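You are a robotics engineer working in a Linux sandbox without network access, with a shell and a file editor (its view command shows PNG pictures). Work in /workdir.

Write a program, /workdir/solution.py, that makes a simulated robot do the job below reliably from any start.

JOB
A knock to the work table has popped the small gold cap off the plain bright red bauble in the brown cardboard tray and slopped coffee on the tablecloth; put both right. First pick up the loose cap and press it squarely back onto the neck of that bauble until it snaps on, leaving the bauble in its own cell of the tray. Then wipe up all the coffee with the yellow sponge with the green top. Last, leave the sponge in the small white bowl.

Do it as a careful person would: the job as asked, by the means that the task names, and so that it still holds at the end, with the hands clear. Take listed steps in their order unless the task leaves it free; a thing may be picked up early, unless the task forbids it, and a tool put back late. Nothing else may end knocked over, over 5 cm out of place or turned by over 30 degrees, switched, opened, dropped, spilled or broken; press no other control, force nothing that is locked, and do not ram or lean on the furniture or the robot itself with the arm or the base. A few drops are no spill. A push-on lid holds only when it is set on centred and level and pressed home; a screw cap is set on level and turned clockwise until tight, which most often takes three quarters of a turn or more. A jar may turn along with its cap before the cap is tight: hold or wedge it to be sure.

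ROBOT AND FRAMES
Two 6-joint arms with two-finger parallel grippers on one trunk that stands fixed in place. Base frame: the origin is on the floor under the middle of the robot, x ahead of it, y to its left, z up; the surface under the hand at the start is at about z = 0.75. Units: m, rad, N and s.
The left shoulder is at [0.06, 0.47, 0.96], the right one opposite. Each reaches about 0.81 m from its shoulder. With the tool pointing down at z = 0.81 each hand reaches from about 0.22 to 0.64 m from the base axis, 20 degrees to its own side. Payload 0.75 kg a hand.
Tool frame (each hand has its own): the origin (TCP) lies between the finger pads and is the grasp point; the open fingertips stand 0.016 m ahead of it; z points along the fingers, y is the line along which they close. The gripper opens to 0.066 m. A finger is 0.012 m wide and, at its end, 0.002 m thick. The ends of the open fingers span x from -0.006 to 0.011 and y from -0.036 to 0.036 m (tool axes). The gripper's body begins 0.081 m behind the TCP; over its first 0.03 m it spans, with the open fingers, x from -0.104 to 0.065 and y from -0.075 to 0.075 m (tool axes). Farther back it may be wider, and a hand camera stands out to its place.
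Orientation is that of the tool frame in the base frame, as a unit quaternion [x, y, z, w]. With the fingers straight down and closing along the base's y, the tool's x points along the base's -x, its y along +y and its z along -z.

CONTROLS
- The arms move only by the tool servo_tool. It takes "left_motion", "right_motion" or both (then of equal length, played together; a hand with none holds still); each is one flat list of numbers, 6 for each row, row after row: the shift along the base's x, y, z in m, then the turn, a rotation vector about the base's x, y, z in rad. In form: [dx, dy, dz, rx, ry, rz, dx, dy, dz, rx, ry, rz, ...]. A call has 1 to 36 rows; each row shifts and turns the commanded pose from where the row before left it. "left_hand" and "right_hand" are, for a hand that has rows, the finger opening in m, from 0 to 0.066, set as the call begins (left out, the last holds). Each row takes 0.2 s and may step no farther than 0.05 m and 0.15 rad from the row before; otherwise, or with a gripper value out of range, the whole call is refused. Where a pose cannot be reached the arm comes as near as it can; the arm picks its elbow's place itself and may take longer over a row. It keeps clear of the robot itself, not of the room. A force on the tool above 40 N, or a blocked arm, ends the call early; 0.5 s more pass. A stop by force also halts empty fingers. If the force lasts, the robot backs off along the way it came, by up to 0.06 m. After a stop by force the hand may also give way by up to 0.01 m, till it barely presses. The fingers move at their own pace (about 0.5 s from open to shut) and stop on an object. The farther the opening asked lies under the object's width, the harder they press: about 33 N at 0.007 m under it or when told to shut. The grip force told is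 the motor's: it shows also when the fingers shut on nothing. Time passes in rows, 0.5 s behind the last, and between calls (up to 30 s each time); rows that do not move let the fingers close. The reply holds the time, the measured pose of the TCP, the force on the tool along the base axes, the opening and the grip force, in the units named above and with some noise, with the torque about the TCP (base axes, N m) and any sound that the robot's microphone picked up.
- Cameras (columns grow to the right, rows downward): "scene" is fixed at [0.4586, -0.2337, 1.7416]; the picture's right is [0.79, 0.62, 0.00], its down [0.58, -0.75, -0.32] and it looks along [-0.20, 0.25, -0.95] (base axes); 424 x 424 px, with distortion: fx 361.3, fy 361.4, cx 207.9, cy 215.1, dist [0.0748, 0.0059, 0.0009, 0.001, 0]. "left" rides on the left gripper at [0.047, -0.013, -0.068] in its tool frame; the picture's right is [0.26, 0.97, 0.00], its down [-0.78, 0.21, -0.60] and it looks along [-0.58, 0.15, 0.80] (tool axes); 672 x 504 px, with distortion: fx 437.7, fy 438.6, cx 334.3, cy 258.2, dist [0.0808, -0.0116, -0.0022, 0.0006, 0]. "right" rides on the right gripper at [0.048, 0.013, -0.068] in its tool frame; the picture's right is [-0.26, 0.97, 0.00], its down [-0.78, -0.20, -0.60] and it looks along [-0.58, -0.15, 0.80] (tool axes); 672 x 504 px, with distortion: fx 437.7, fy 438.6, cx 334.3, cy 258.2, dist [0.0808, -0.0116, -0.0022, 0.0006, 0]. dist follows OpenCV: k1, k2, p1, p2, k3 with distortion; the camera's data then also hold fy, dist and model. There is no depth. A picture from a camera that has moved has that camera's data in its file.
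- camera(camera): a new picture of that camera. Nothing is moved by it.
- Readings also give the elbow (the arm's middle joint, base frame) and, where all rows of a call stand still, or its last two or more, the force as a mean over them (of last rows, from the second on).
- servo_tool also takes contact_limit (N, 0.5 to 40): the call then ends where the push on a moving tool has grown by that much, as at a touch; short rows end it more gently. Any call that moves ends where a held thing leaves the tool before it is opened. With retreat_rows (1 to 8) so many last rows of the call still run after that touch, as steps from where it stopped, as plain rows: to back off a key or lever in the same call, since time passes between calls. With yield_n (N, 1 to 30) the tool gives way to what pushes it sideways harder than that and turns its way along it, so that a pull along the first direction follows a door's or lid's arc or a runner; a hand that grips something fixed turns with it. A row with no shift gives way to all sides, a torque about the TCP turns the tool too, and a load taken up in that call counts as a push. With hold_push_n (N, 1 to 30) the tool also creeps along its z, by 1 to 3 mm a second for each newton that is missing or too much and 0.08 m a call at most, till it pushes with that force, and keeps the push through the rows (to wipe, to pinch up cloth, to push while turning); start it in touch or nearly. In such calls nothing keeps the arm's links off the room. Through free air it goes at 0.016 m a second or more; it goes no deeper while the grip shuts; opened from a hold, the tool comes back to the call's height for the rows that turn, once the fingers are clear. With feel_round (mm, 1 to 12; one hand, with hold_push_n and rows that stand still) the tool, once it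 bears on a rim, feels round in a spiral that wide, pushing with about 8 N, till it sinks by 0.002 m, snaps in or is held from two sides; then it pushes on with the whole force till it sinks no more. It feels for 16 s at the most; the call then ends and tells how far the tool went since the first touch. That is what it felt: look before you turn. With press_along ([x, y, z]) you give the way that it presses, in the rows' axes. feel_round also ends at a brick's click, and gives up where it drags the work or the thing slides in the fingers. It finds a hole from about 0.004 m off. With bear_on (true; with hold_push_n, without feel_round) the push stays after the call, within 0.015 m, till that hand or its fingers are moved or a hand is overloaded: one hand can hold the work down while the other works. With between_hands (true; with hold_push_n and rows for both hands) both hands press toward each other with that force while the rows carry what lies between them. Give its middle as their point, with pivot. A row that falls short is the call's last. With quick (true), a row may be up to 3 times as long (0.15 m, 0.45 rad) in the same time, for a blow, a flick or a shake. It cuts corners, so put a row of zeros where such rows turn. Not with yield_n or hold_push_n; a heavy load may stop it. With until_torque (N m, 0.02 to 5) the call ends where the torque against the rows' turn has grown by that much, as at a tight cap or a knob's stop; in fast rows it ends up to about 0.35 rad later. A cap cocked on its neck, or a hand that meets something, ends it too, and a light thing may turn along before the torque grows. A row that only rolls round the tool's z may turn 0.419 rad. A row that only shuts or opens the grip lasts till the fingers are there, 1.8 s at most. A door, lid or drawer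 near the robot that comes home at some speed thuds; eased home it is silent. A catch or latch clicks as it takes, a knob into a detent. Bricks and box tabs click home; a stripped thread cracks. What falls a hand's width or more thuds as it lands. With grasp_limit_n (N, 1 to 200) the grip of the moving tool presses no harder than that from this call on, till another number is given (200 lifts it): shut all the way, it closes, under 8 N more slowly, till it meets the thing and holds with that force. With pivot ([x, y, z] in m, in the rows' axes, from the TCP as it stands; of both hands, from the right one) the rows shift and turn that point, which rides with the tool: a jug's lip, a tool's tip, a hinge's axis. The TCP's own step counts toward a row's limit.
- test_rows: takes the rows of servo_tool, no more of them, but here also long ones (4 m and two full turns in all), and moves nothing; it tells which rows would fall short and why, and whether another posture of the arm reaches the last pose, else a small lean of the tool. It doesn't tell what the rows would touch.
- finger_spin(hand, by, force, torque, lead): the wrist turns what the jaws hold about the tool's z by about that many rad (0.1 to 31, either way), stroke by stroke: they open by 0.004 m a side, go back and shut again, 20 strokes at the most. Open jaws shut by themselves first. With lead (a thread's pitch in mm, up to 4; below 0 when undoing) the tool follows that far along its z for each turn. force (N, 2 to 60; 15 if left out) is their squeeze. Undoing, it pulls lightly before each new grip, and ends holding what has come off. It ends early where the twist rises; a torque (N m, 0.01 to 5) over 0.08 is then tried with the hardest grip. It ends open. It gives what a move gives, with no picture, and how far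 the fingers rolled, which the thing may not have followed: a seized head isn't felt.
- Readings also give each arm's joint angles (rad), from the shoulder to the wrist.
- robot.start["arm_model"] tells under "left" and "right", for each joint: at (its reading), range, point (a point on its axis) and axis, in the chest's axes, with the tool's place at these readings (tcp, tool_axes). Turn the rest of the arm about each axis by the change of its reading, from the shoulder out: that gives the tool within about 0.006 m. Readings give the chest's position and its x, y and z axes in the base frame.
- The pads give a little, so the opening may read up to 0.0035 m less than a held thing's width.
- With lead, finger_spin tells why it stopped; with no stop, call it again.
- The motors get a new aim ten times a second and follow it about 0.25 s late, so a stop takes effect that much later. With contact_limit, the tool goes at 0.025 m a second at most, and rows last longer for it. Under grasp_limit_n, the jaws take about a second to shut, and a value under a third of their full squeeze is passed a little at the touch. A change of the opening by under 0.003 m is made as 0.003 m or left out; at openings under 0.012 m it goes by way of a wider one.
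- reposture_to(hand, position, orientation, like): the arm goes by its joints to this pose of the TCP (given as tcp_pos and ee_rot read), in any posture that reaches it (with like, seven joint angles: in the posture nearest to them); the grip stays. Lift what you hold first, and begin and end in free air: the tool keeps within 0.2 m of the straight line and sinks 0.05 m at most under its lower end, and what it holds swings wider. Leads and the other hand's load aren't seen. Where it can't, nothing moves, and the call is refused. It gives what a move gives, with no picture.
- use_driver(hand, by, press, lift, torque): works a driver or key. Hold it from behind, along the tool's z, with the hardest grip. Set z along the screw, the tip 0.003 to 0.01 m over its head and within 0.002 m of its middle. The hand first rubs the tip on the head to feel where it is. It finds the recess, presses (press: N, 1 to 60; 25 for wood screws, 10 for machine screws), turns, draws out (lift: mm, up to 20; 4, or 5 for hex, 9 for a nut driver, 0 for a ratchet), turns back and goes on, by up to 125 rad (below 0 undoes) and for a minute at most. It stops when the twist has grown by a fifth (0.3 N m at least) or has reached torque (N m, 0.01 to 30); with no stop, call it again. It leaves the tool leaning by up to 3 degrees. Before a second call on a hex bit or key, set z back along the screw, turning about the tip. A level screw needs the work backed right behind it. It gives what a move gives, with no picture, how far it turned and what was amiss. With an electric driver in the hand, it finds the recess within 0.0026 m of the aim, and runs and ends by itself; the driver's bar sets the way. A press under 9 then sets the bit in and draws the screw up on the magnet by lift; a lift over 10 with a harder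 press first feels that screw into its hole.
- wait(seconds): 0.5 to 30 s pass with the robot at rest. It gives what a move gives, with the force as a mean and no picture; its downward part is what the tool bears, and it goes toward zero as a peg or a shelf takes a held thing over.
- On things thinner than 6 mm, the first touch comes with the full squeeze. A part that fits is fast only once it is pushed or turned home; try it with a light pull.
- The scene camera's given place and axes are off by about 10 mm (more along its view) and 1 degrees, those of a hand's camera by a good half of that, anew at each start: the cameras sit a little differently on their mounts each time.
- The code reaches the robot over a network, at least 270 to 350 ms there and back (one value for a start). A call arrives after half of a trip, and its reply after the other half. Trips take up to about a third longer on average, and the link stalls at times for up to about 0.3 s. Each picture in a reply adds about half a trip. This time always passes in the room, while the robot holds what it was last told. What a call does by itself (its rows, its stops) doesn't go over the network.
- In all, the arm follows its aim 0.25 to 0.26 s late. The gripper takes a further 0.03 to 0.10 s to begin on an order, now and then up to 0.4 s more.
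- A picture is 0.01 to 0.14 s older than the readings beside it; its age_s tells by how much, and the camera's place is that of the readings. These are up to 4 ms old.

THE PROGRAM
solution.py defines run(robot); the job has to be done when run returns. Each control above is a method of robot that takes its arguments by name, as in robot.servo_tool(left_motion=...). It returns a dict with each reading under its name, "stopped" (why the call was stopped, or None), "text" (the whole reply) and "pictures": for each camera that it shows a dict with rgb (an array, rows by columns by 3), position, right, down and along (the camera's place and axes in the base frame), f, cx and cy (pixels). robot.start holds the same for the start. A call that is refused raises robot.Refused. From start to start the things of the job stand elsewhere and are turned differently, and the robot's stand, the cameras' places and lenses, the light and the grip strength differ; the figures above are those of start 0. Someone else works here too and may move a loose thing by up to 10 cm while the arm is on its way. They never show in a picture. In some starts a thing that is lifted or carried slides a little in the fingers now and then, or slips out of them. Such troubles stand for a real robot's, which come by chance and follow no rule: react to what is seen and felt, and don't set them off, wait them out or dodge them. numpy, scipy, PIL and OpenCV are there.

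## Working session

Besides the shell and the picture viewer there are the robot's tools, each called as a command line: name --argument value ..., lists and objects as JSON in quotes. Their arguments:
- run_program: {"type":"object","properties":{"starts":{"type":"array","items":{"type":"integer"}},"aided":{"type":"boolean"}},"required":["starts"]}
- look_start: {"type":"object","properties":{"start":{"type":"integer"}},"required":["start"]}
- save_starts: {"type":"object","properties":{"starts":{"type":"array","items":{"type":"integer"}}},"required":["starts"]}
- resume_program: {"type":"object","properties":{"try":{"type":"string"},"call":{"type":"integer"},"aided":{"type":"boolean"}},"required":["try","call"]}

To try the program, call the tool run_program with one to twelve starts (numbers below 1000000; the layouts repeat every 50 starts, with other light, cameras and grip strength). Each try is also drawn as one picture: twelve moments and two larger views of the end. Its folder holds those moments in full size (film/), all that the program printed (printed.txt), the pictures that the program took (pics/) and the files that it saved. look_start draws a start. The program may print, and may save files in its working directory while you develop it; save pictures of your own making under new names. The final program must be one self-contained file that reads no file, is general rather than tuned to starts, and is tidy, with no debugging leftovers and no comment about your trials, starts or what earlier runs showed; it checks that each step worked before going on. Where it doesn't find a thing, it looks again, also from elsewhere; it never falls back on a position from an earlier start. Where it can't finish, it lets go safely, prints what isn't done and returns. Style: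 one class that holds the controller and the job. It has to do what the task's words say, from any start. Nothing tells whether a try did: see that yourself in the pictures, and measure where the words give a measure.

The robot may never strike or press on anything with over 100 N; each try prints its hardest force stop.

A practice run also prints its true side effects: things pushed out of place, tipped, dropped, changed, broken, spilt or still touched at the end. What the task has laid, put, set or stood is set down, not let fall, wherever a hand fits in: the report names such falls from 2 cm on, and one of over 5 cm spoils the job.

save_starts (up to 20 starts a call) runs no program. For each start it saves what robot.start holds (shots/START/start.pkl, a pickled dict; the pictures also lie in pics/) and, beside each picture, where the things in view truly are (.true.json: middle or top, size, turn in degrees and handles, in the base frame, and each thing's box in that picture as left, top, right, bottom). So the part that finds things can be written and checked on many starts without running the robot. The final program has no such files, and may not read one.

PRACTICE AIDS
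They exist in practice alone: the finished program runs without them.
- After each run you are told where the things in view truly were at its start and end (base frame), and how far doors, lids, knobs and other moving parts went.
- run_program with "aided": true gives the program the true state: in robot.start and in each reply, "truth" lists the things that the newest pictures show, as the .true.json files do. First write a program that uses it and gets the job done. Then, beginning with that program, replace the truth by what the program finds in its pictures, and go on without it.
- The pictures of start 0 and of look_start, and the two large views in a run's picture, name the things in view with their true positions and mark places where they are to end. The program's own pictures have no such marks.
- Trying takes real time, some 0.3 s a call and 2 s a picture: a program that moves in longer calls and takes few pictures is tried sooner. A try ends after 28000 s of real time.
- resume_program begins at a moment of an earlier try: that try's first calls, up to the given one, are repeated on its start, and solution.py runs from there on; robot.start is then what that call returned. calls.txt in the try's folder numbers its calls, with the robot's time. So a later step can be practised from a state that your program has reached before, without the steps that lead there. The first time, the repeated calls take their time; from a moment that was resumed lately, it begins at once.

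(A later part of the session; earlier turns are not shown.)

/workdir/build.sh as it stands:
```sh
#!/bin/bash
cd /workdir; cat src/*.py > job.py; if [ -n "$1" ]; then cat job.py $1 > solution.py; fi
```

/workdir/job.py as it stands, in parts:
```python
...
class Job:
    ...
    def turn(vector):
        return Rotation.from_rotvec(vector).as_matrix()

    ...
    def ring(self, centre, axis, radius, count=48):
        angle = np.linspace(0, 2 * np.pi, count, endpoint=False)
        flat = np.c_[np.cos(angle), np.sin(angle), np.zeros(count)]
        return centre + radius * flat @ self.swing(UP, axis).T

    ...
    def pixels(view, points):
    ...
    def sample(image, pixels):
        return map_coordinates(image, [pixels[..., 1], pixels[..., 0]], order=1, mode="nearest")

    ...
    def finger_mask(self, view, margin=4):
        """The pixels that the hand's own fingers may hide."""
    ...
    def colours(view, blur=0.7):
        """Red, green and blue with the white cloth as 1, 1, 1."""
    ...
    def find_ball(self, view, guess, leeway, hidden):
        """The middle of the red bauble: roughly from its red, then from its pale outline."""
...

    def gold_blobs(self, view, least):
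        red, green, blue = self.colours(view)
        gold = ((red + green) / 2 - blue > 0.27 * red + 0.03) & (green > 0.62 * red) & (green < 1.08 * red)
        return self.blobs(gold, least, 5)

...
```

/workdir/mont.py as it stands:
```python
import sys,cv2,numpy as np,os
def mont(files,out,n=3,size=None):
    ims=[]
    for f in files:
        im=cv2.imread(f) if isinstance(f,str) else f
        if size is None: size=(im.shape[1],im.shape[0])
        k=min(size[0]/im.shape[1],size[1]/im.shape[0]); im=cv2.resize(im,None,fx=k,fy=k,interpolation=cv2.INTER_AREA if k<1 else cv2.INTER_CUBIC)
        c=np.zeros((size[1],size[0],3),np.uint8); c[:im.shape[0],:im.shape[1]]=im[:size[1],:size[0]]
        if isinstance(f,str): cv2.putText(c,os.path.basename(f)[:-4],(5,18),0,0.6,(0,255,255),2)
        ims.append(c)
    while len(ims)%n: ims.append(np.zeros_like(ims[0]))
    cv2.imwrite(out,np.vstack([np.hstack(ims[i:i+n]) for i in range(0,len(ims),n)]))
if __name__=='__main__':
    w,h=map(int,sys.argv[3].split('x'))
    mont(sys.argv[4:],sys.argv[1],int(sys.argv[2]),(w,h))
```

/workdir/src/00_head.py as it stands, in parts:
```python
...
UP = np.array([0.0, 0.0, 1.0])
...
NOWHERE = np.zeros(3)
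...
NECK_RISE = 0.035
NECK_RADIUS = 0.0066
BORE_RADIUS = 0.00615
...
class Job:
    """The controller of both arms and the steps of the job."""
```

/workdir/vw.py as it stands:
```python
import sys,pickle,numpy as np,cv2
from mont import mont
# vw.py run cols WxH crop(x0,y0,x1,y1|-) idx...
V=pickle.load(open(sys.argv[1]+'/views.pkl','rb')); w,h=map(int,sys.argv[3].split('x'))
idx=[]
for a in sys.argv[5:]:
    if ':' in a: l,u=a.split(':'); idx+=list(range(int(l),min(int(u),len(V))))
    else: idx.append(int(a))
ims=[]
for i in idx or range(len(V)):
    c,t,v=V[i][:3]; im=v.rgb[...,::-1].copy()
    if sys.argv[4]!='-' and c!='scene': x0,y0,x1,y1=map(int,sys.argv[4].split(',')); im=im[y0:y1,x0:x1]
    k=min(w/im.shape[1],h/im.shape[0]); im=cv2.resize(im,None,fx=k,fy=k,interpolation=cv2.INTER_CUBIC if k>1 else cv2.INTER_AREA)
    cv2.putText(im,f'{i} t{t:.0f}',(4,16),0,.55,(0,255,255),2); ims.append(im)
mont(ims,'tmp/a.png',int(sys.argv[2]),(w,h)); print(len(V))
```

run_program --starts '[1,10,13,14,15,16]' --aided true

```text
start 1: the program ran to its end; ended at 104 s after 55 calls; force stops 0; side effects: sponge was laid on the spill, not wiped over it; picture: runs/022_start1/film.png
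truly, at the start (base frame, m): plain bauble middle [0.324, 0.278, 0.786], turned -90.0 degrees; sponge middle [0.263, -0.196, 0.766]; weighing bowl middle [0.414, -0.275, 0.774], turned -97.0 degrees; bauble cap middle [0.324, 0.134, 0.823], turned -90.0 degrees; bauble cap middle [0.324, 0.062, 0.823], turned -90.0 degrees; bauble cap middle [0.396, 0.134, 0.823], turned -90.0 degrees; bauble cap middle [0.324, 0.206, 0.823], turned -90.0 degrees; bauble cap middle [0.396, 0.206, 0.823], turned -90.0 degrees; plain bauble middle [0.324, 0.134, 0.786], turned -90.0 degrees; plain bauble middle [0.324, 0.062, 0.786], turned -90.0 degrees; plain bauble middle [0.396, 0.134, 0.786], turned -90.0 degrees; plain bauble middle [0.324, 0.206, 0.786], turned -90.0 degrees; plain bauble middle [0.396, 0.206, 0.786], turned -90.0 degrees; bauble cap middle [0.396, 0.278, 0.823], turned -90.0 degrees; bauble tray middle [0.36, 0.17, 0.764], turned -90.0 degrees; turntable switch middle [0.478, 0.107, 0.767], slid to 0.0 (shut 0.0, open 0.014)
truly, at the end (base frame, m): plain bauble middle [0.32, 0.279, 0.786], turned -85.0 degrees; sponge middle [0.263, -0.196, 0.766]; weighing bowl middle [0.414, -0.275, 0.774], turned -97.0 degrees; bauble cap middle [0.325, 0.278, 0.823], turned -127.0 degrees; bauble cap middle [0.396, 0.278, 0.823], turned -90.0 degrees; bauble cap middle [0.324, 0.206, 0.823], turned -90.0 degrees; bauble cap middle [0.396, 0.206, 0.823], turned -90.0 degrees; plain bauble middle [0.396, 0.278, 0.786], turned -90.0 degrees; plain bauble middle [0.324, 0.206, 0.786], turned -90.0 degrees; plain bauble middle [0.396, 0.206, 0.786], turned -90.0 degrees; bauble cap middle [0.324, 0.134, 0.823], turned -90.0 degrees; bauble cap middle [0.396, 0.134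, 0.823], turned -90.0 degrees; bauble tray middle [0.36, 0.17, 0.764], turned -90.0 degrees; plain bauble middle [0.324, 0.134, 0.786], turned -90.0 degrees; plain bauble middle [0.396, 0.134, 0.786], turned -90.0 degrees; clear acrylic blank middle [0.495, 0.235, 0.751], turned -90.0 degrees
truly, parts that move: turntable switch slides from 0 (shut) to 14 (open) mm: 0 at the start, 0 to 0 on the way, 0 at the end; kitchen scale tare button slides from 0 (shut) to 2 (open) mm: -0 at the start, -0 to -0 on the way, -0 at the end; engraver switch slides from 0 (shut) to 14 (open) mm: 0 at the start, 0 to 0 on the way, 0 at the end; heat press lid turns from 0 (shut) to 65 (open) degrees: 65 at the start, 65 to 65 on the way, 65 at the end
done

start 10: the program ran to its end; ended at 104 s after 53 calls; force stops 0; side effects: sponge was laid on the spill, not wiped over it; picture: runs/022_start10/film.png
truly, at the start (base frame, m): plain bauble middle [0.374, 0.328, 0.786], turned -90.0 degrees; sponge middle [0.285, -0.135, 0.766]; weighing bowl middle [0.439, -0.304, 0.774], turned -30.0 degrees; bauble cap middle [0.374, 0.184, 0.823], turned -90.0 degrees; bauble cap middle [0.446, 0.184, 0.823], turned -90.0 degrees; bauble cap middle [0.374, 0.112, 0.823], turned -90.0 degrees; bauble cap middle [0.374, 0.256, 0.823], turned -90.0 degrees; bauble cap middle [0.446, 0.256, 0.823], turned -90.0 degrees; plain bauble middle [0.374, 0.184, 0.786], turned -90.0 degrees; plain bauble middle [0.446, 0.184, 0.786], turned -90.0 degrees; plain bauble middle [0.374, 0.112, 0.786], turned -90.0 degrees; plain bauble middle [0.374, 0.256, 0.786], turned -90.0 degrees; plain bauble middle [0.446, 0.256, 0.786], turned -90.0 degrees; bauble cap middle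 [0.446, 0.328, 0.823], turned -90.0 degrees; bauble cap middle [0.29, 0.07, 0.759], turned -90.0 degrees; bauble tray middle [0.41, 0.22, 0.764], turned -90.0 degrees
truly, at the end (base frame, m): plain bauble middle [0.369, 0.329, 0.786], turned -89.0 degrees; sponge middle [0.285, -0.135, 0.766]; weighing bowl middle [0.439, -0.304, 0.774], turned -30.0 degrees; bauble cap middle [0.372, 0.33, 0.823], turned -106.0 degrees; bauble cap middle [0.445, 0.328, 0.823], turned -90.0 degrees; bauble cap middle [0.374, 0.256, 0.823], turned -90.0 degrees; plain bauble middle [0.445, 0.328, 0.786], turned -90.0 degrees; bauble cap middle [0.446, 0.256, 0.823], turned -90.0 degrees; plain bauble middle [0.374, 0.256, 0.786], turned -90.0 degrees; plain bauble middle [0.446, 0.256, 0.786], turned -90.0 degrees; bauble cap middle [0.374, 0.184, 0.823], turned -90.0 degrees; bauble tray middle [0.41, 0.22, 0.764], turned -90.0 degrees; bauble cap middle [0.446, 0.184, 0.823], turned -90.0 degrees; plain bauble middle [0.374, 0.184, 0.786], turned -90.0 degrees; plain bauble middle [0.446, 0.184, 0.786], turned -90.0 degrees; clear acrylic blank middle [0.545, 0.285, 0.751], turned -90.0 degrees
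truly, parts that move: kitchen scale tare button slides from 0 (shut) to 2 (open) mm: -0 at the start, -0 to -0 on the way, -0 at the end; turntable switch slides from 0 (shut) to 14 (open) mm: 0 at the start, 0 to 0 on the way, 0 at the end; heat press switch slides from 0 (shut) to 14 (open) mm: 0 at the start, 0 to 0 on the way, 0 at the end; engraver switch slides from 0 (shut) to 14 (open) mm: 0 at the start, 0 to 0 on the way, 0 at the end
done

start 13: the program ran to its end; ended at 251 s after 135 calls; force stops 0; side effects: sponge was laid on the spill, not wiped over it; picture: runs/022_start13/film.png
truly, at the start (base frame, m): plain bauble middle [0.374, 0.228, 0.786], turned -90.0 degrees; sponge middle [0.293, -0.303, 0.766]; weighing bowl middle [0.468, -0.308, 0.774], turned 179.0 degrees; bauble cap middle [0.374, 0.084, 0.823], turned -90.0 degrees; bauble cap middle [0.374, 0.012, 0.823], turned -90.0 degrees; bauble cap middle [0.374, 0.156, 0.823], turned -90.0 degrees; bauble cap middle [0.446, 0.084, 0.823], turned -90.0 degrees; plain bauble middle [0.374, 0.084, 0.786], turned -90.0 degrees; bauble cap middle [0.446, 0.156, 0.823], turned -90.0 degrees; plain bauble middle [0.374, 0.012, 0.786], turned -90.0 degrees; plain bauble middle [0.374, 0.156, 0.786], turned -90.0 degrees; plain bauble middle [0.446, 0.084, 0.786], turned -90.0 degrees; plain bauble middle [0.446, 0.156, 0.786], turned -90.0 degrees; bauble tray middle [0.41, 0.12, 0.764], turned -90.0 degrees; bauble cap middle [0.446, 0.228, 0.823], turned -90.0 degrees; bauble cap middle [0.29, -0.03, 0.759], turned -90.0 degrees
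truly, at the end (base frame, m): plain bauble middle [0.375, 0.228, 0.786], turned -91.0 degrees; sponge middle [0.293, -0.303, 0.766]; weighing bowl middle [0.468, -0.308, 0.774], turned 179.0 degrees; bauble cap middle [0.376, 0.23, 0.823], turned -96.0 degrees; bauble cap middle [0.446, 0.228, 0.823], turned -90.0 degrees; bauble cap middle [0.374, 0.156, 0.823], turned -90.0 degrees; plain bauble middle [0.446, 0.228, 0.786], turned -90.0 degrees; bauble cap middle [0.446, 0.156, 0.823], turned -90.0 degrees; plain bauble middle [0.374, 0.156, 0.786], turned -90.0 degrees; plain bauble middle [0.446, 0.156, 0.786], turned -90.0 degrees; bauble cap middle [0.374, 0.084, 0.823], turned -90.0 degrees; bauble tray middle [0.41, 0.12, 0.764], turned -90.0 degrees; bauble cap middle [0.446, 0.084, 0.823], turned -90.0 degrees; plain bauble middle [0.374, 0.084, 0.786], turned -90.0 degrees; plain bauble middle [0.446, 0.084, 0.786], turned -90.0 degrees; clear acrylic blank middle [0.545, 0.185, 0.751], turned -90.0 degrees
truly, parts that move: kitchen scale tare button slides from 0 (shut) to 2 (open) mm: -0 at the start, -0 to -0 on the way, -0 at the end; turntable switch slides from 0 (shut) to 14 (open) mm: 0 at the start, 0 to 0 on the way, 0 at the end
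done

start 14: the program ran to its end; ended at 86 s after 43 calls; force stops 0; side effects: sponge was laid on the spill, not wiped over it; picture: runs/022_start14/film.png
truly, at the start (base frame, m): plain bauble middle [0.424, 0.278, 0.786], turned -90.0 degrees; sponge middle [0.356, -0.217, 0.766]; weighing bowl middle [0.499, -0.301, 0.774], turned -167.0 degrees; bauble cap middle [0.424, 0.206, 0.823], turned -90.0 degrees; bauble cap middle [0.424, 0.134, 0.823], turned -90.0 degrees; bauble cap middle [0.496, 0.206, 0.823], turned -90.0 degrees; bauble cap middle [0.496, 0.278, 0.823], turned -90.0 degrees; plain bauble middle [0.424, 0.206, 0.786], turned -90.0 degrees; bauble cap middle [0.496, 0.134, 0.823], turned -90.0 degrees; plain bauble middle [0.424, 0.134, 0.786], turned -90.0 degrees; plain bauble middle [0.496, 0.206, 0.786], turned -90.0 degrees; bauble cap middle [0.424, 0.062, 0.823], turned -90.0 degrees; plain bauble middle [0.496, 0.278, 0.786], turned -90.0 degrees; plain bauble middle [0.496, 0.134, 0.786], turned -90.0 degrees; bauble tray middle [0.46, 0.17, 0.764], turned -90.0 degrees; plain bauble middle [0.424, 0.062, 0.786], turned -90.0 degrees
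truly, at the end (base frame, m): plain bauble middle [0.423, 0.279, 0.786], turned -90.0 degrees; sponge middle [0.356, -0.217, 0.766]; weighing bowl middle [0.499, -0.301, 0.774], turned -167.0 degrees; bauble cap middle [0.421, 0.279, 0.823], turned -91.0 degrees; bauble cap middle [0.496, 0.278, 0.823], turned -90.0 degrees; bauble cap middle [0.424, 0.206, 0.823], turned -90.0 degrees; plain bauble middle [0.496, 0.278, 0.786], turned -90.0 degrees; bauble cap middle [0.496, 0.206, 0.823], turned -90.0 degrees; plain bauble middle [0.424, 0.206, 0.786], turned -90.0 degrees; plain bauble middle [0.496, 0.206, 0.786], turned -90.0 degrees; bauble cap middle [0.424, 0.134, 0.823], turned -90.0 degrees; bauble tray middle [0.46, 0.17, 0.764], turned -90.0 degrees; bauble cap middle [0.496, 0.134, 0.823], turned -90.0 degrees; plain bauble middle [0.424, 0.134, 0.786], turned -90.0 degrees; plain bauble middle [0.496, 0.134, 0.786], turned -90.0 degrees; clear acrylic blank middle [0.595, 0.235, 0.751], turned -90.0 degrees
truly, parts that move: kitchen scale tare button slides from 0 (shut) to 2 (open) mm: -0 at the start, -0 to -0 on the way, -0 at the end; turntable switch slides from 0 (shut) to 14 (open) mm: 0 at the start, 0 to 0 on the way, 0 at the end
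done

start 15: the program ran to its end; ended at 144 s after 73 calls; force stops 0; side effects: sponge was laid on the spill, not wiped over it; picture: runs/022_start15/film.png
truly, at the start (base frame, m): plain bauble middle [0.374, 0.278, 0.786], turned -90.0 degrees; sponge middle [0.276, -0.133, 0.766]; weighing bowl middle [0.433, -0.282, 0.774], turned 90.0 degrees; bauble cap middle [0.446, 0.134, 0.823], turned -90.0 degrees; bauble cap middle [0.374, 0.206, 0.823], turned -90.0 degrees; bauble cap middle [0.446, 0.206, 0.823], turned -90.0 degrees; bauble cap middle [0.374, 0.062, 0.823], turned -90.0 degrees; plain bauble middle [0.374, 0.134, 0.786], turned -90.0 degrees; plain bauble middle [0.446, 0.134, 0.786], turned -90.0 degrees; plain bauble middle [0.374, 0.206, 0.786], turned -90.0 degrees; plain bauble middle [0.446, 0.206, 0.786], turned -90.0 degrees; plain bauble middle [0.374, 0.062, 0.786], turned -90.0 degrees; bauble cap middle [0.446, 0.278, 0.823], turned -90.0 degrees; bauble tray middle [0.41, 0.17, 0.764], turned -90.0 degrees; plain bauble middle [0.446, 0.278, 0.786], turned -90.0 degrees; turntable switch middle [0.529, 0.107, 0.767], slid to 0.0 (shut 0.0, open 0.014)
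truly, at the end (base frame, m): plain bauble middle [0.373, 0.278, 0.786], turned -90.0 degrees; sponge middle [0.276, -0.133, 0.766]; weighing bowl middle [0.433, -0.282, 0.774], turned 90.0 degrees; bauble cap middle [0.372, 0.279, 0.823], turned -77.0 degrees; bauble cap middle [0.446, 0.278, 0.823], turned -90.0 degrees; bauble cap middle [0.374, 0.206, 0.823], turned -90.0 degrees; plain bauble middle [0.446, 0.278, 0.786], turned -90.0 degrees; bauble cap middle [0.446, 0.206, 0.823], turned -90.0 degrees; plain bauble middle [0.374, 0.206, 0.786], turned -90.0 degrees; plain bauble middle [0.446, 0.206, 0.786], turned -90.0 degrees; bauble cap middle [0.374, 0.134, 0.823], turned -90.0 degrees; bauble tray middle [0.41, 0.17, 0.764], turned -90.0 degrees; bauble cap middle [0.446, 0.134, 0.823], turned -90.0 degrees; plain bauble middle [0.374, 0.134, 0.786], turned -90.0 degrees; plain bauble middle [0.446, 0.134, 0.786], turned -90.0 degrees; clear acrylic blank middle [0.545, 0.235, 0.751], turned -90.0 degrees
truly, parts that move: turntable switch slides from 0 (shut) to 14 (open) mm: 0 at the start, 0 to 0 on the way, 0 at the end; kitchen scale tare button slides from 0 (shut) to 2 (open) mm: -0 at the start, -0 to -0 on the way, -0 at the end
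done

start 16: the program crashed; ended at 183 s after 92 calls; force stops 0; side effects: sponge was laid on the spill, not wiped over it; picture: runs/022_start16/film.png
truly, at the start (base frame, m): plain bauble middle [0.374, 0.278, 0.786], turned -90.0 degrees; sponge middle [0.275, -0.125, 0.766]; weighing bowl middle [0.44, -0.264, 0.774], turned 74.0 degrees; bauble cap middle [0.374, 0.206, 0.823], turned -90.0 degrees; bauble cap middle [0.374, 0.134, 0.823], turned -90.0 degrees; bauble cap middle [0.446, 0.206, 0.823], turned -90.0 degrees; bauble cap middle [0.446, 0.134, 0.823], turned -90.0 degrees; plain bauble middle [0.374, 0.206, 0.786], turned -90.0 degrees; bauble cap middle [0.374, 0.062, 0.823], turned -90.0 degrees; bauble cap middle [0.446, 0.278, 0.823], turned -90.0 degrees; plain bauble middle [0.374, 0.134, 0.786], turned -90.0 degrees; plain bauble middle [0.446, 0.206, 0.786], turned -90.0 degrees; plain bauble middle [0.446, 0.134, 0.786], turned -90.0 degrees; bauble tray middle [0.41, 0.17, 0.764], turned -90.0 degrees; plain bauble middle [0.374, 0.062, 0.786], turned -90.0 degrees; plain bauble middle [0.446, 0.278, 0.786], turned -90.0 degrees
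truly, at the end (base frame, m): plain bauble middle [0.381, 0.279, 0.786], turned -91.0 degrees; sponge middle [0.275, -0.125, 0.766]; weighing bowl middle [0.44, -0.264, 0.774], turned 74.0 degrees; bauble cap middle [0.392, 0.281, 0.822], turned 36.0 degrees; bauble cap middle [0.445, 0.278, 0.823], turned -90.0 degrees; plain bauble middle [0.445, 0.278, 0.786], turned -90.0 degrees; white print blank middle [0.545, 0.46, 0.751], turned -90.0 degrees; heat press switch middle [0.534, 0.577, 0.771], slid to 0.0 (shut 0.0, open 0.014); bauble cap middle [0.373, 0.206, 0.823], turned -90.0 degrees; engraver switch middle [0.634, 0.287, 0.95], slid to 0.0 (shut 0.0, open 0.014); bauble cap middle [0.445, 0.206, 0.823], turned -90.0 degrees; plain bauble middle [0.373, 0.206, 0.786], turned -90.0 degrees; plain bauble middle [0.445, 0.206, 0.786], turned -90.0 degrees; clear acrylic blank middle [0.545, 0.235, 0.751], turned -90.0 degrees; bauble cap middle [0.373, 0.134, 0.823], turned -90.0 degrees; bauble cap middle [0.445, 0.134, 0.823], turned -90.0 degrees
truly, parts that move: kitchen scale tare button slides from 0 (shut) to 2 (open) mm: -0 at the start, -0 to -0 on the way, -0 at the end; turntable switch slides from 0 (shut) to 14 (open) mm: 0 at the start, 0 to 0 on the way, 0 at the end; engraver switch slides from 0 (shut) to 14 (open) mm: 0 at the start, 0 to 0 on the way, 0 at the end; heat press switch slides from 0 (shut) to 14 (open) mm: 0 at the start, 0 to 0 on the way, 0 at the end
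Traceback (most recent call last):
  File "solution.py", line 1069, in run
    try: J.cap_bauble(); print('done')
         ~~~~~~~~~~~~^^
  File "solution.py", line 846, in cap_bauble
    held = self.take_cap("left")
  File "solution.py", line 1055, in g
    r=f(s,*a,**k)
  File "solution.py", line 860, in take_cap
    view, patch = self.locate(hand, self.spot_cap, "cap", self.cap)
                  ~~~~~~~~~~~^^^^^^^^^^^^^^^^^^^^^^^^^^^^^^^^^^^^^^
  File "solution.py", line 1055, in g
    r=f(s,*a,**k)
  File "solution.py", line 833, in locate
    raise RuntimeError(f"the {name} was not found")
RuntimeError: the cap was not found
```

```bash
cd /workdir && cat > lg.sh <<'E'
#!/bin/bash
# lg.sh runprefix [pattern]
pat=${2:-'TOUCH|sits_as_before False|press \(|heard|cap_on_neck|put_cap|press_from|!!|find_neck None|find_held None'}
for d in runs/$1*; do echo "== $d"; grep -v '   \.' $d/log.txt | grep -E "$pat" | sed "s/('sponge'[^)]*)//; s/  */ /g" | cut -c1-150; done
E
chmod +x lg.sh; ./lg.sh 022 'TOUCH|sits_as_before False|heard|cap_on_neck|put_cap|press_from|!!|find_neck None|find_held None'
```

```text
== runs/022_start1
t64 TOUCH True off [-0.8 1.6 -3. ] aim [-0.9 -0.1 35. ] held [-1. -0. 1.8] F [-0.8 1.8 5.7]
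t73 cap_on_neck [ 45.8 -24.3 998.7]
t73 > press_from_above ([ 45.8 -24.3 998.7])
t91 !! heard: snap
t104 cap_on_neck [ 51.3 -39.1 997.9]
== runs/022_start10
t76 TOUCH False off [0.1 0.5 0.2] aim [-0.8 -0.1 35. ] held [0.3 0. 1.3] F [-0.7 0.2 11.3]
t94 TOUCH True off [-1.4 1.5 -2.9] aim [ 1.9 0.4 34.9] held [0.3 0. 1.3] F [-6.4 2.5 7.6]
t98 !! heard: snap
t103 cap_on_neck [-17. -5.5 999.8]
== runs/022_start13
t69 TOUCH False off [ 1.1 -0.5 1.4] aim [-1. -0.1 35. ] held [-1.1 -0. 0.8] F [-8.8 7.6 10.5]
t89 TOUCH False off [ 1. -0.3 -2.3] aim [-1. 0. 35.] held [-1.1 -0. 0.8] F [ 1.3 0. 12.5]
t108 TOUCH False off [0.2 0.2 0.8] aim [-0.9 -0.7 35. ] held [-1.1 -0. 0.8] F [-7.5 5. 12.8]
t126 TOUCH False off [ 0.4 -0.7 0.8] aim [ 1.5 0.3 35. ] held [-1.4 -0. 0.8] F [-8. 6.3 12.4]
t140 TOUCH False off [ 0.5 0. -2.3] aim [ 0.3 0.4 35. ] held [-1.2 0. 0.8] F [-3. 2.5 8.8]
t159 TOUCH False off [-0.2 -0.7 0.9] aim [ 2.3 0. 35. ] held [-1.2 0. 0.8] F [-8.7 6.3 11.7]
t180 TOUCH False off [ 0. -0.2 0.9] aim [-1. 0.5 35. ] held [-1.2 0. 0.8] F [-3.8 4. 10.3]
t192 TOUCH False off [-0.6 -0.1 0.7] aim [ 0.4 0.3 35. ] held [-1.3 0. 0.8] F [-8.6 6.2 9.7]
t197 find_neck None
t206 find_neck None
t216 find_neck None
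t241 TOUCH True off [-0.6 0.5 -2.5] aim [ 0.9 1.4 34.9] held [-1.3 0. 0.8] F [-7.4 6.6 9.2]
t244 !! heard: snap
t250 cap_on_neck [-32.2 -0.8 999.5]
== runs/022_start14
t77 TOUCH True off [-1.6 0.9 -3.6] aim [-0.4 0. 35. ] held [-1. -0. 1.1] F [-2.4 1.3 6.1]
t80 !! heard: snap
t85 cap_on_neck [-98.2 5.3 995.2]
== runs/022_start15
t78 TOUCH False off [-0.1 0.4 -1.1] aim [-0.5 -0.3 35. ] held [-0.4 -0. 1.3] F [-4.3 1.4 8.1]
t95 TOUCH False off [ 0.2 -0.1 -1.3] aim [-0.1 -0.3 35. ] held [-0.3 0. 1.3] F [-8.5 3.9 9.6]
t108 TOUCH False off [-0.1 -0.3 -0.9] aim [-0.7 -0.7 35. ] held [-0.3 0. 1.3] F [0.1 0.1 9.4]
t120 TOUCH False off [-0.3 0.4 -0.7] aim [ 1.2 -0.5 35. ] held [-0.3 0. 1.3] F [-0.6 -0.8 7.7]
t135 TOUCH True off [-1.5 0.6 -4.1] aim [ 0.1 -0.5 35. ] held [-0.3 0. 1.3] F [-3.6 1.7 4.6]
t138 !! heard: snap
t143 cap_on_neck [-81. -21.5 996.5]
== runs/022_start16
t62 TOUCH True off [-0.3 0.3 -3. ] aim [-0.8 -0.1 35. ] held [0.4 0. 1.6] F [-7.2 4.5 5.7]
t72 cap_on_neck [-51. -34.6 998.1]
t72 > press_from_above ([-51. -34.6 998.1])
t104 cap_on_neck [326.1 78.8 942.1]
t104 > press_from_above ([326.1 78.8 942.1])
t119 !! heard: snap
t134 cap_on_neck None
```

```bash
cd /workdir && awk '$1~/^t(6[0-9]|7[0-9]|8[0-9]|9[0-9]|10[0-9]|11[0-9]|12[0-9]|13[0-4])$/' runs/022_start16/log.txt | grep -v "press True" | sed "s/('sponge'[^)]*)//; s/  */ /g" | cut -c1-150; python3 vw.py runs/022_start16 3 420x315 - 9 10 11 12 13
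```

```text
t60 . l [374.4 282.3 819.2] F [-2.4 2.3 4.9] w 15.0 g 24 
t62 . l [374.3 282.3 818.4] F [-7.2 4.5 5.7] w 15.0 g 24 
t62 TOUCH True off [-0.3 0.3 -3. ] aim [-0.8 -0.1 35. ] held [0.4 0. 1.6] F [-7.2 4.5 5.7]
t62 > press (left [ 0. 0. 6000.])
t63 . l [375.3 281.8 818.4] F [ 6.1 -2.6 11.7] w 15.0 g 24 
t63 > press (left [ 0. 0. 10000.])
t65 . l [375.5 281.7 818.1] F [ 0.5 -0.8 15.4] w 15.0 g 24 
t65 > press (left [ 0. 0. 13000.])
t66 . l [375.6 281.5 816.2] F [ 0.3 -0.3 13.6] w 15.0 g 24 
t66 > press (left [0. 0. 0.])
t67 . l [375.3 281.3 815.7] F [ 1.2 -1.4 -3.8] w 15.0 g 23 
t69 . l [375.3 281.2 815.9] F [1. 0.2 1. ] w 30.0 g 0 
t72 . l [377.7 279.7 860.6] F [ 3.9 -3.3 1.2] w 30.0 g 0 
t72 look 9 left [('plain ba', [0.374, 0.277, 0.786], 1), , ('bauble c', [0.375, 0.277, 0.825], 1)]
t72 cap_on_neck [-51. -34.6 998.1]
t72 > press_from_above ([-51. -34.6 998.1])
t74 . l [369.8 281.3 838.2] F [-5.3 3.6 -5.4] w 24.0 g 0 
t77 . l [374.2 280.7 829.9] F [ 0.2 0.6 -2.2] w 24.0 g 0 
t79 . l [374.5 280.1 830.1] F [ 0.3 -0.7 -1.6] w 24.0 g 0 
t81 . l [374.9 279.4 830. ] F [-0.3 1.8 -2.9] w 24.0 g 0 
t83 . l [375. 279.2 830.2] F [-0.8 1.5 -1.5] w 24.0 g 0 
t85 . l [375. 279.2 830.3] F [ 4.2 -1.7 -1. ] w 24.0 g 0 
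t87 . l [374.8 279.2 830.3] F [ 3.4 -2.3 -2.6] w 24.0 g 0 
t89 . l [374.7 279.2 830.3] F [ 4.8 -2.4 -1.5] w 24.0 g 0 
t91 . l [374.5 279.2 830.3] F [ 1.2 1. -3.7] w 24.0 g 0 
t93 . l [374.3 278.7 830.3] F [ 2.1 0.1 -0.6] w 9.5 g 0 
t95 . l [373. 279.7 824.2] F [-0.8 0.8 5.2] w 9.5 g 0 
t95 > press (left [-233.5 -158.2 7995. ])
t96 . l [370.7 281.8 818.8] F [ 4.2 -1.3 6.8] w 9.5 g 0 
t96 > press (left [0. 0. 0.])
t98 . l [370.2 281.9 818.5] F [ 1.6 -1. -1.6] w 9.5 g 0 
t100 . l [370.1 281.4 820.7] F [ 0. -0.1 -1.1] w 9.5 g 0 
t102 . l [370.2 281.2 820.8] F [ 0.3 -0.1 -0.3] w 24.5 g 0 
t104 . l [375.5 281. 855.9] F [ 3.6 -0.6 -1.4] w 24.5 g 0 
t104 look 10 left [('plain ba', [0.382, 0.277, 0.786], 14), , ('bauble c', [0.392, 0.276, 0.823], 14)]
t104 cap_on_neck [326.1 78.8 942.1]
t104 > press_from_above ([326.1 78.8 942.1])
t108 . l [398. 285.9 835.2] F [-5.8 2. -1.8] w 24.5 g 0 
t110 . l [397.2 284.5 825.5] F [ 0.1 0.3 -3.7] w 24.5 g 0 
t112 . l [397.2 284.6 828.1] F [ 6.3 -3.9 -1. ] w 24.5 g 0 
t114 . l [397.5 284.5 828.1] F [-0.3 0.1 -1.9] w 8.8 g 0 
t115 . l [396.1 285.2 823.2] F [-4.7 1.5 5.3] w 8.8 g 0 
t115 > press (left [1512.1 365.3 7847.3])
t116 . l [397.6 284.6 821.7] F [ 1.3 0.4 10.8] w 8.8 g 0 
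t116 > press (left [ 2457.2 593.6 12751.8])
t118 . l [398.7 284.2 820.6] F [ 8.1 -1.7 19.1] w 8.8 g 0 
t118 > press (left [ 3213.3 776.2 16675.5])
t119 . l [399.6 284. 818.9] F [ 5.7 -0.5 24. ] w 8.8 g 0 heard: snap
t119 !! heard: snap
t119 > press (left [0. 0. 0.])
t120 . l [399.3 284.3 819.5] F [-3.7 1.3 -0.5] w 8.8 g 0 
t123 . l [400.3 284.2 821.2] F [ 7.8 -3.4 -1.9] w 8.8 g 0 
t125 . l [400.9 283.9 821.1] F [ 1.6 -1.2 0.1] w 23.8 g 0 
t128 . l [385. 280.7 859. ] F [ 4.1 -3.1 0.3] w 23.8 g 0 
t128 look 11 left [('plain ba', [0.381, 0.279, 0.786], 17), , ('bauble c', [0.392, 0.281, 0.822], 17)]
t131 . l [381.1 283.5 871.3] F [ 2.7 -0.6 -0.4] w 23.8 g 0 
t131 look 12 left [('plain ba', [0.381, 0.279, 0.786], 17), , ('bauble c', [0.392, 0.281, 0.822], 17)]
t134 . l [381. 283.2 885.1] F [ 8.3 -3.4 0.8] w 23.8 g 0 
t134 look 13 left [('plain ba', [0.381, 0.279, 0.786], 17), , ('bauble c', [0.392, 0.281, 0.822], 17)]
t134 cap_on_neck None
t134 > take_cap (left)
25
```

View /workdir/tmp/a.png

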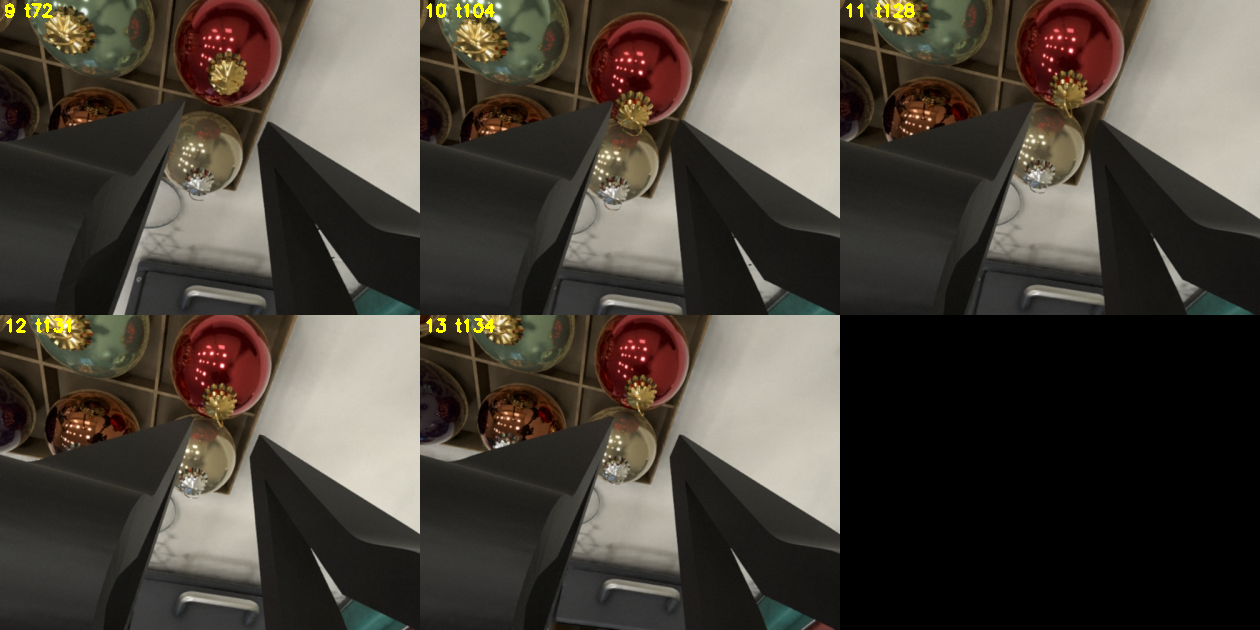

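```bash
cd /workdir
python3 - <<'E'
p='src/30_close.py'; s=open(p).read()
s=s.replace('''    def gold_blobs(''','''    def find_crown(self, view, ball, hidden):
        """The way from the bauble's middle to a cap that sits on it: a gold disc with no gold around it."""
        red, green, blue = self.colours(view, 1.0)
        gold = np.clip((green - blue) / (red + 0.08), 0.05, 0.3) * (green > 0.55 * red) * ~hidden
        disc = np.vstack([self.ring(NOWHERE, UP, radius, 24) for radius in (0.003, 0.006, 0.0078, 0.0086)])
        rings = [disc, np.vstack([self.ring(NOWHERE, UP, radius, 36) for radius in (0.0100, 0.0108)])]
        lean = np.zeros(2)
        for step in (0.04, 0.006):
            leans = lean + (np.indices((33, 33)).reshape(2, -1).T - 16) * step
            turns = self.turn(np.cross(UP, np.c_[leans, np.zeros(len(leans))]))
            inner, outer = (self.sample(gold, self.pixels(view, ball + (points + CROWN_RISE * UP) @ turns.transpose(0, 2, 1)))
                            for points in rings)
            score = inner.mean(1) - outer.mean(1)
            lean = leans[score.argmax()]
        return SimpleNamespace(axis=turns[score.argmax()] @ UP, score=score.max()) if score.max() > 0.0 else None

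    def gold_blobs(''')
open(p,'w').write(s)
p='src/00_head.py'; s=open(p).read()
s=s.replace("NECK_RADIUS =","CROWN_RISE = 0.033\nNECK_RADIUS =")
open(p,'w').write(s)
E
./build.sh; cat > t16.py <<'E'
import pickle,numpy as np,cv2,sys,glob
from job import *
np.set_printoptions(linewidth=200,suppress=True,precision=0)
J=Job.__new__(Job)
for r in sorted(glob.glob('runs/02[12]_*')):
    V=pickle.load(open(r+'/views.pkl','rb')); n=0
    for i,(c,t,v) in enumerate(V):
        if c!='left' or v.tcp[2]>.905 or v.tcp[1]<.2: continue
        T=v.truth; ball=[x for x in T if x['name']=='plain bauble'][0]; b=np.array(ball['centre'])
        cap=[np.array(x['centre'])-b for x in T if x['name']=='bauble cap' and np.linalg.norm(np.array(x['centre'])-b)<.041]
        if not cap:
            n+=1
            if n>2: continue
        hid=J.finger_mask(v); f=J.find_ball(v,b-[0,0,.002],.015,hid)
        if not f: print(r,i,'no ball'); continue
        k=J.find_crown(v,f.centre,hid)
        print(r[5:],i,'w %.0f z %.0f'%(v.opening*1e3,v.tcp[2]*1e3),k and (k.axis[:2]*1e3,round(k.score,3),round(np.degrees(np.arccos(k.axis[2])))),'truth',cap and cap[0][:2]/.039*1e3,ball['tilt'])
E
python3 t16.py
```

```text
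021_start1 6 w 14 z 885 (array([619., 220.]), np.float32(0.1), 41) truth [] 0
021_start1 7 w 14 z 880 (array([610., 297.]), np.float32(0.036), 43) truth [] 0
021_start1 11 w 30 z 870 (array([-309.,  -39.]), np.float32(0.264), 18) truth [-282.  -51.] 17
021_start1 12 w 30 z 870 (array([-573., -237.]), np.float32(0.168), 38) truth [-615. -282.] 42
021_start1 13 w 30 z 886 (array([-595., -238.]), np.float32(0.181), 40) truth [-615. -282.] 42
021_start1 14 w 30 z 901 (array([-590., -238.]), np.float32(0.179), 40) truth [-615. -282.] 42
021_start6 6 w 15 z 887 (array([362., 134.]), np.float32(0.12), 23) truth [] 0
021_start6 7 w 15 z 876 (array([496.,  88.]), np.float32(0.119), 30) truth [] 0
021_start6 11 w 30 z 870 (array([ 24., -18.]), np.float32(0.241), 2) truth [ 26. -26.] 2
021_start8 6 w 15 z 888 (array([ 502., -624.]), np.float32(0.044), 53) truth [] 0
021_start8 7 w 15 z 876 (array([ 498., -621.]), np.float32(0.039), 53) truth [] 0
021_start8 16 w 30 z 871 (array([-14.,  62.]), np.float32(0.208), 4) truth [26. 51.] 4
021_start8 17 w 30 z 872 (array([-68., -90.]), np.float32(0.256), 6) truth [ -51. -103.] 7
021_start9 6 w 15 z 888 (array([379., 264.]), np.float32(0.12), 27) truth [] 0
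021_start9 7 w 15 z 876 (array([523., 177.]), np.float32(0.126), 34) truth [] 0
021_start9 15 w 30 z 870 (array([-34.,  24.]), np.float32(0.243), 2) truth [-26.  26.] 1
022_start1 6 w 15 z 887 (array([647., 114.]), np.float32(0.089), 41) truth [] 0
022_start1 7 w 15 z 876 (array([616., 204.]), np.float32(0.101), 40) truth [] 0
022_start1 9 w 30 z 871 (array([ 92., -12.]), np.float32(0.2), 5) truth [128.   0.] 7
022_start1 10 w 24 z 873 (array([ 92., -46.]), np.float32(0.198), 6) truth [128. -26.] 8
022_start1 11 w 24 z 885 (array([177.,  -6.]), np.float32(0.203), 10) truth [128. -26.] 8
022_start1 12 w 24 z 900 (array([102., -28.]), np.float32(0.22), 6) truth [128. -26.] 8
022_start10 9 w 15 z 888 (array([ 625., -500.]), np.float32(0.046), 53) truth [] 0
022_start10 10 w 15 z 877 (array([607., 201.]), np.float32(0.111), 40) truth [] 0
022_start10 14 w 30 z 873 (array([34., 12.]), np.float32(0.221), 2) truth [77. 26.] 4
022_start13 7 w 15 z 887 (array([646., 229.]), np.float32(0.084), 43) truth [] 0
022_start13 8 w 15 z 876 (array([563., 118.]), np.float32(0.128), 35) truth [] 0
022_start13 35 w 29 z 870 (array([28., 34.]), np.float32(0.218), 3) truth [26. 51.] 3
022_start14 6 w 15 z 889 (array([592.,  32.]), np.float32(0.122), 36) truth [] 0
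022_start14 7 w 15 z 878 (array([ 622., -492.]), np.float32(0.064), 52) truth [] 0
022_start14 9 w 30 z 871 (array([-62.,  18.]), np.float32(0.256), 4) truth [-51.   0.] 3
022_start15 6 w 15 z 889 (array([325., 145.]), np.float32(0.122), 21) truth [] 0
022_start15 7 w 15 z 880 (array([607.,  43.]), np.float32(0.122), 37) truth [] 0
022_start15 17 w 30 z 871 (array([-40., -18.]), np.float32(0.254), 3) truth [-26.  26.] 1
022_start16 6 w 15 z 886 (array([484., 153.]), np.float32(0.129), 31) truth [] 0
022_start16 7 w 15 z 878 (array([641., 154.]), np.float32(0.09), 41) truth [] 0
022_start16 9 w 30 z 876 (array([  0., -18.]), np.float32(0.245), 1) truth [26.  0.] 1
022_start16 10 w 24 z 872 (array([183., -34.]), np.float32(0.188), 11) truth [256. -26.] 14
022_start16 11 w 24 z 875 (array([205.,  34.]), np.float32(0.175), 12) truth [282.  51.] 17
022_start16 12 w 24 z 887 (array([205.,  28.]), np.float32(0.179), 12) truth [282.  51.] 17
022_start16 13 w 24 z 901 (array([204.,  40.]), np.float32(0.18), 12) truth [282.  51.] 17
```

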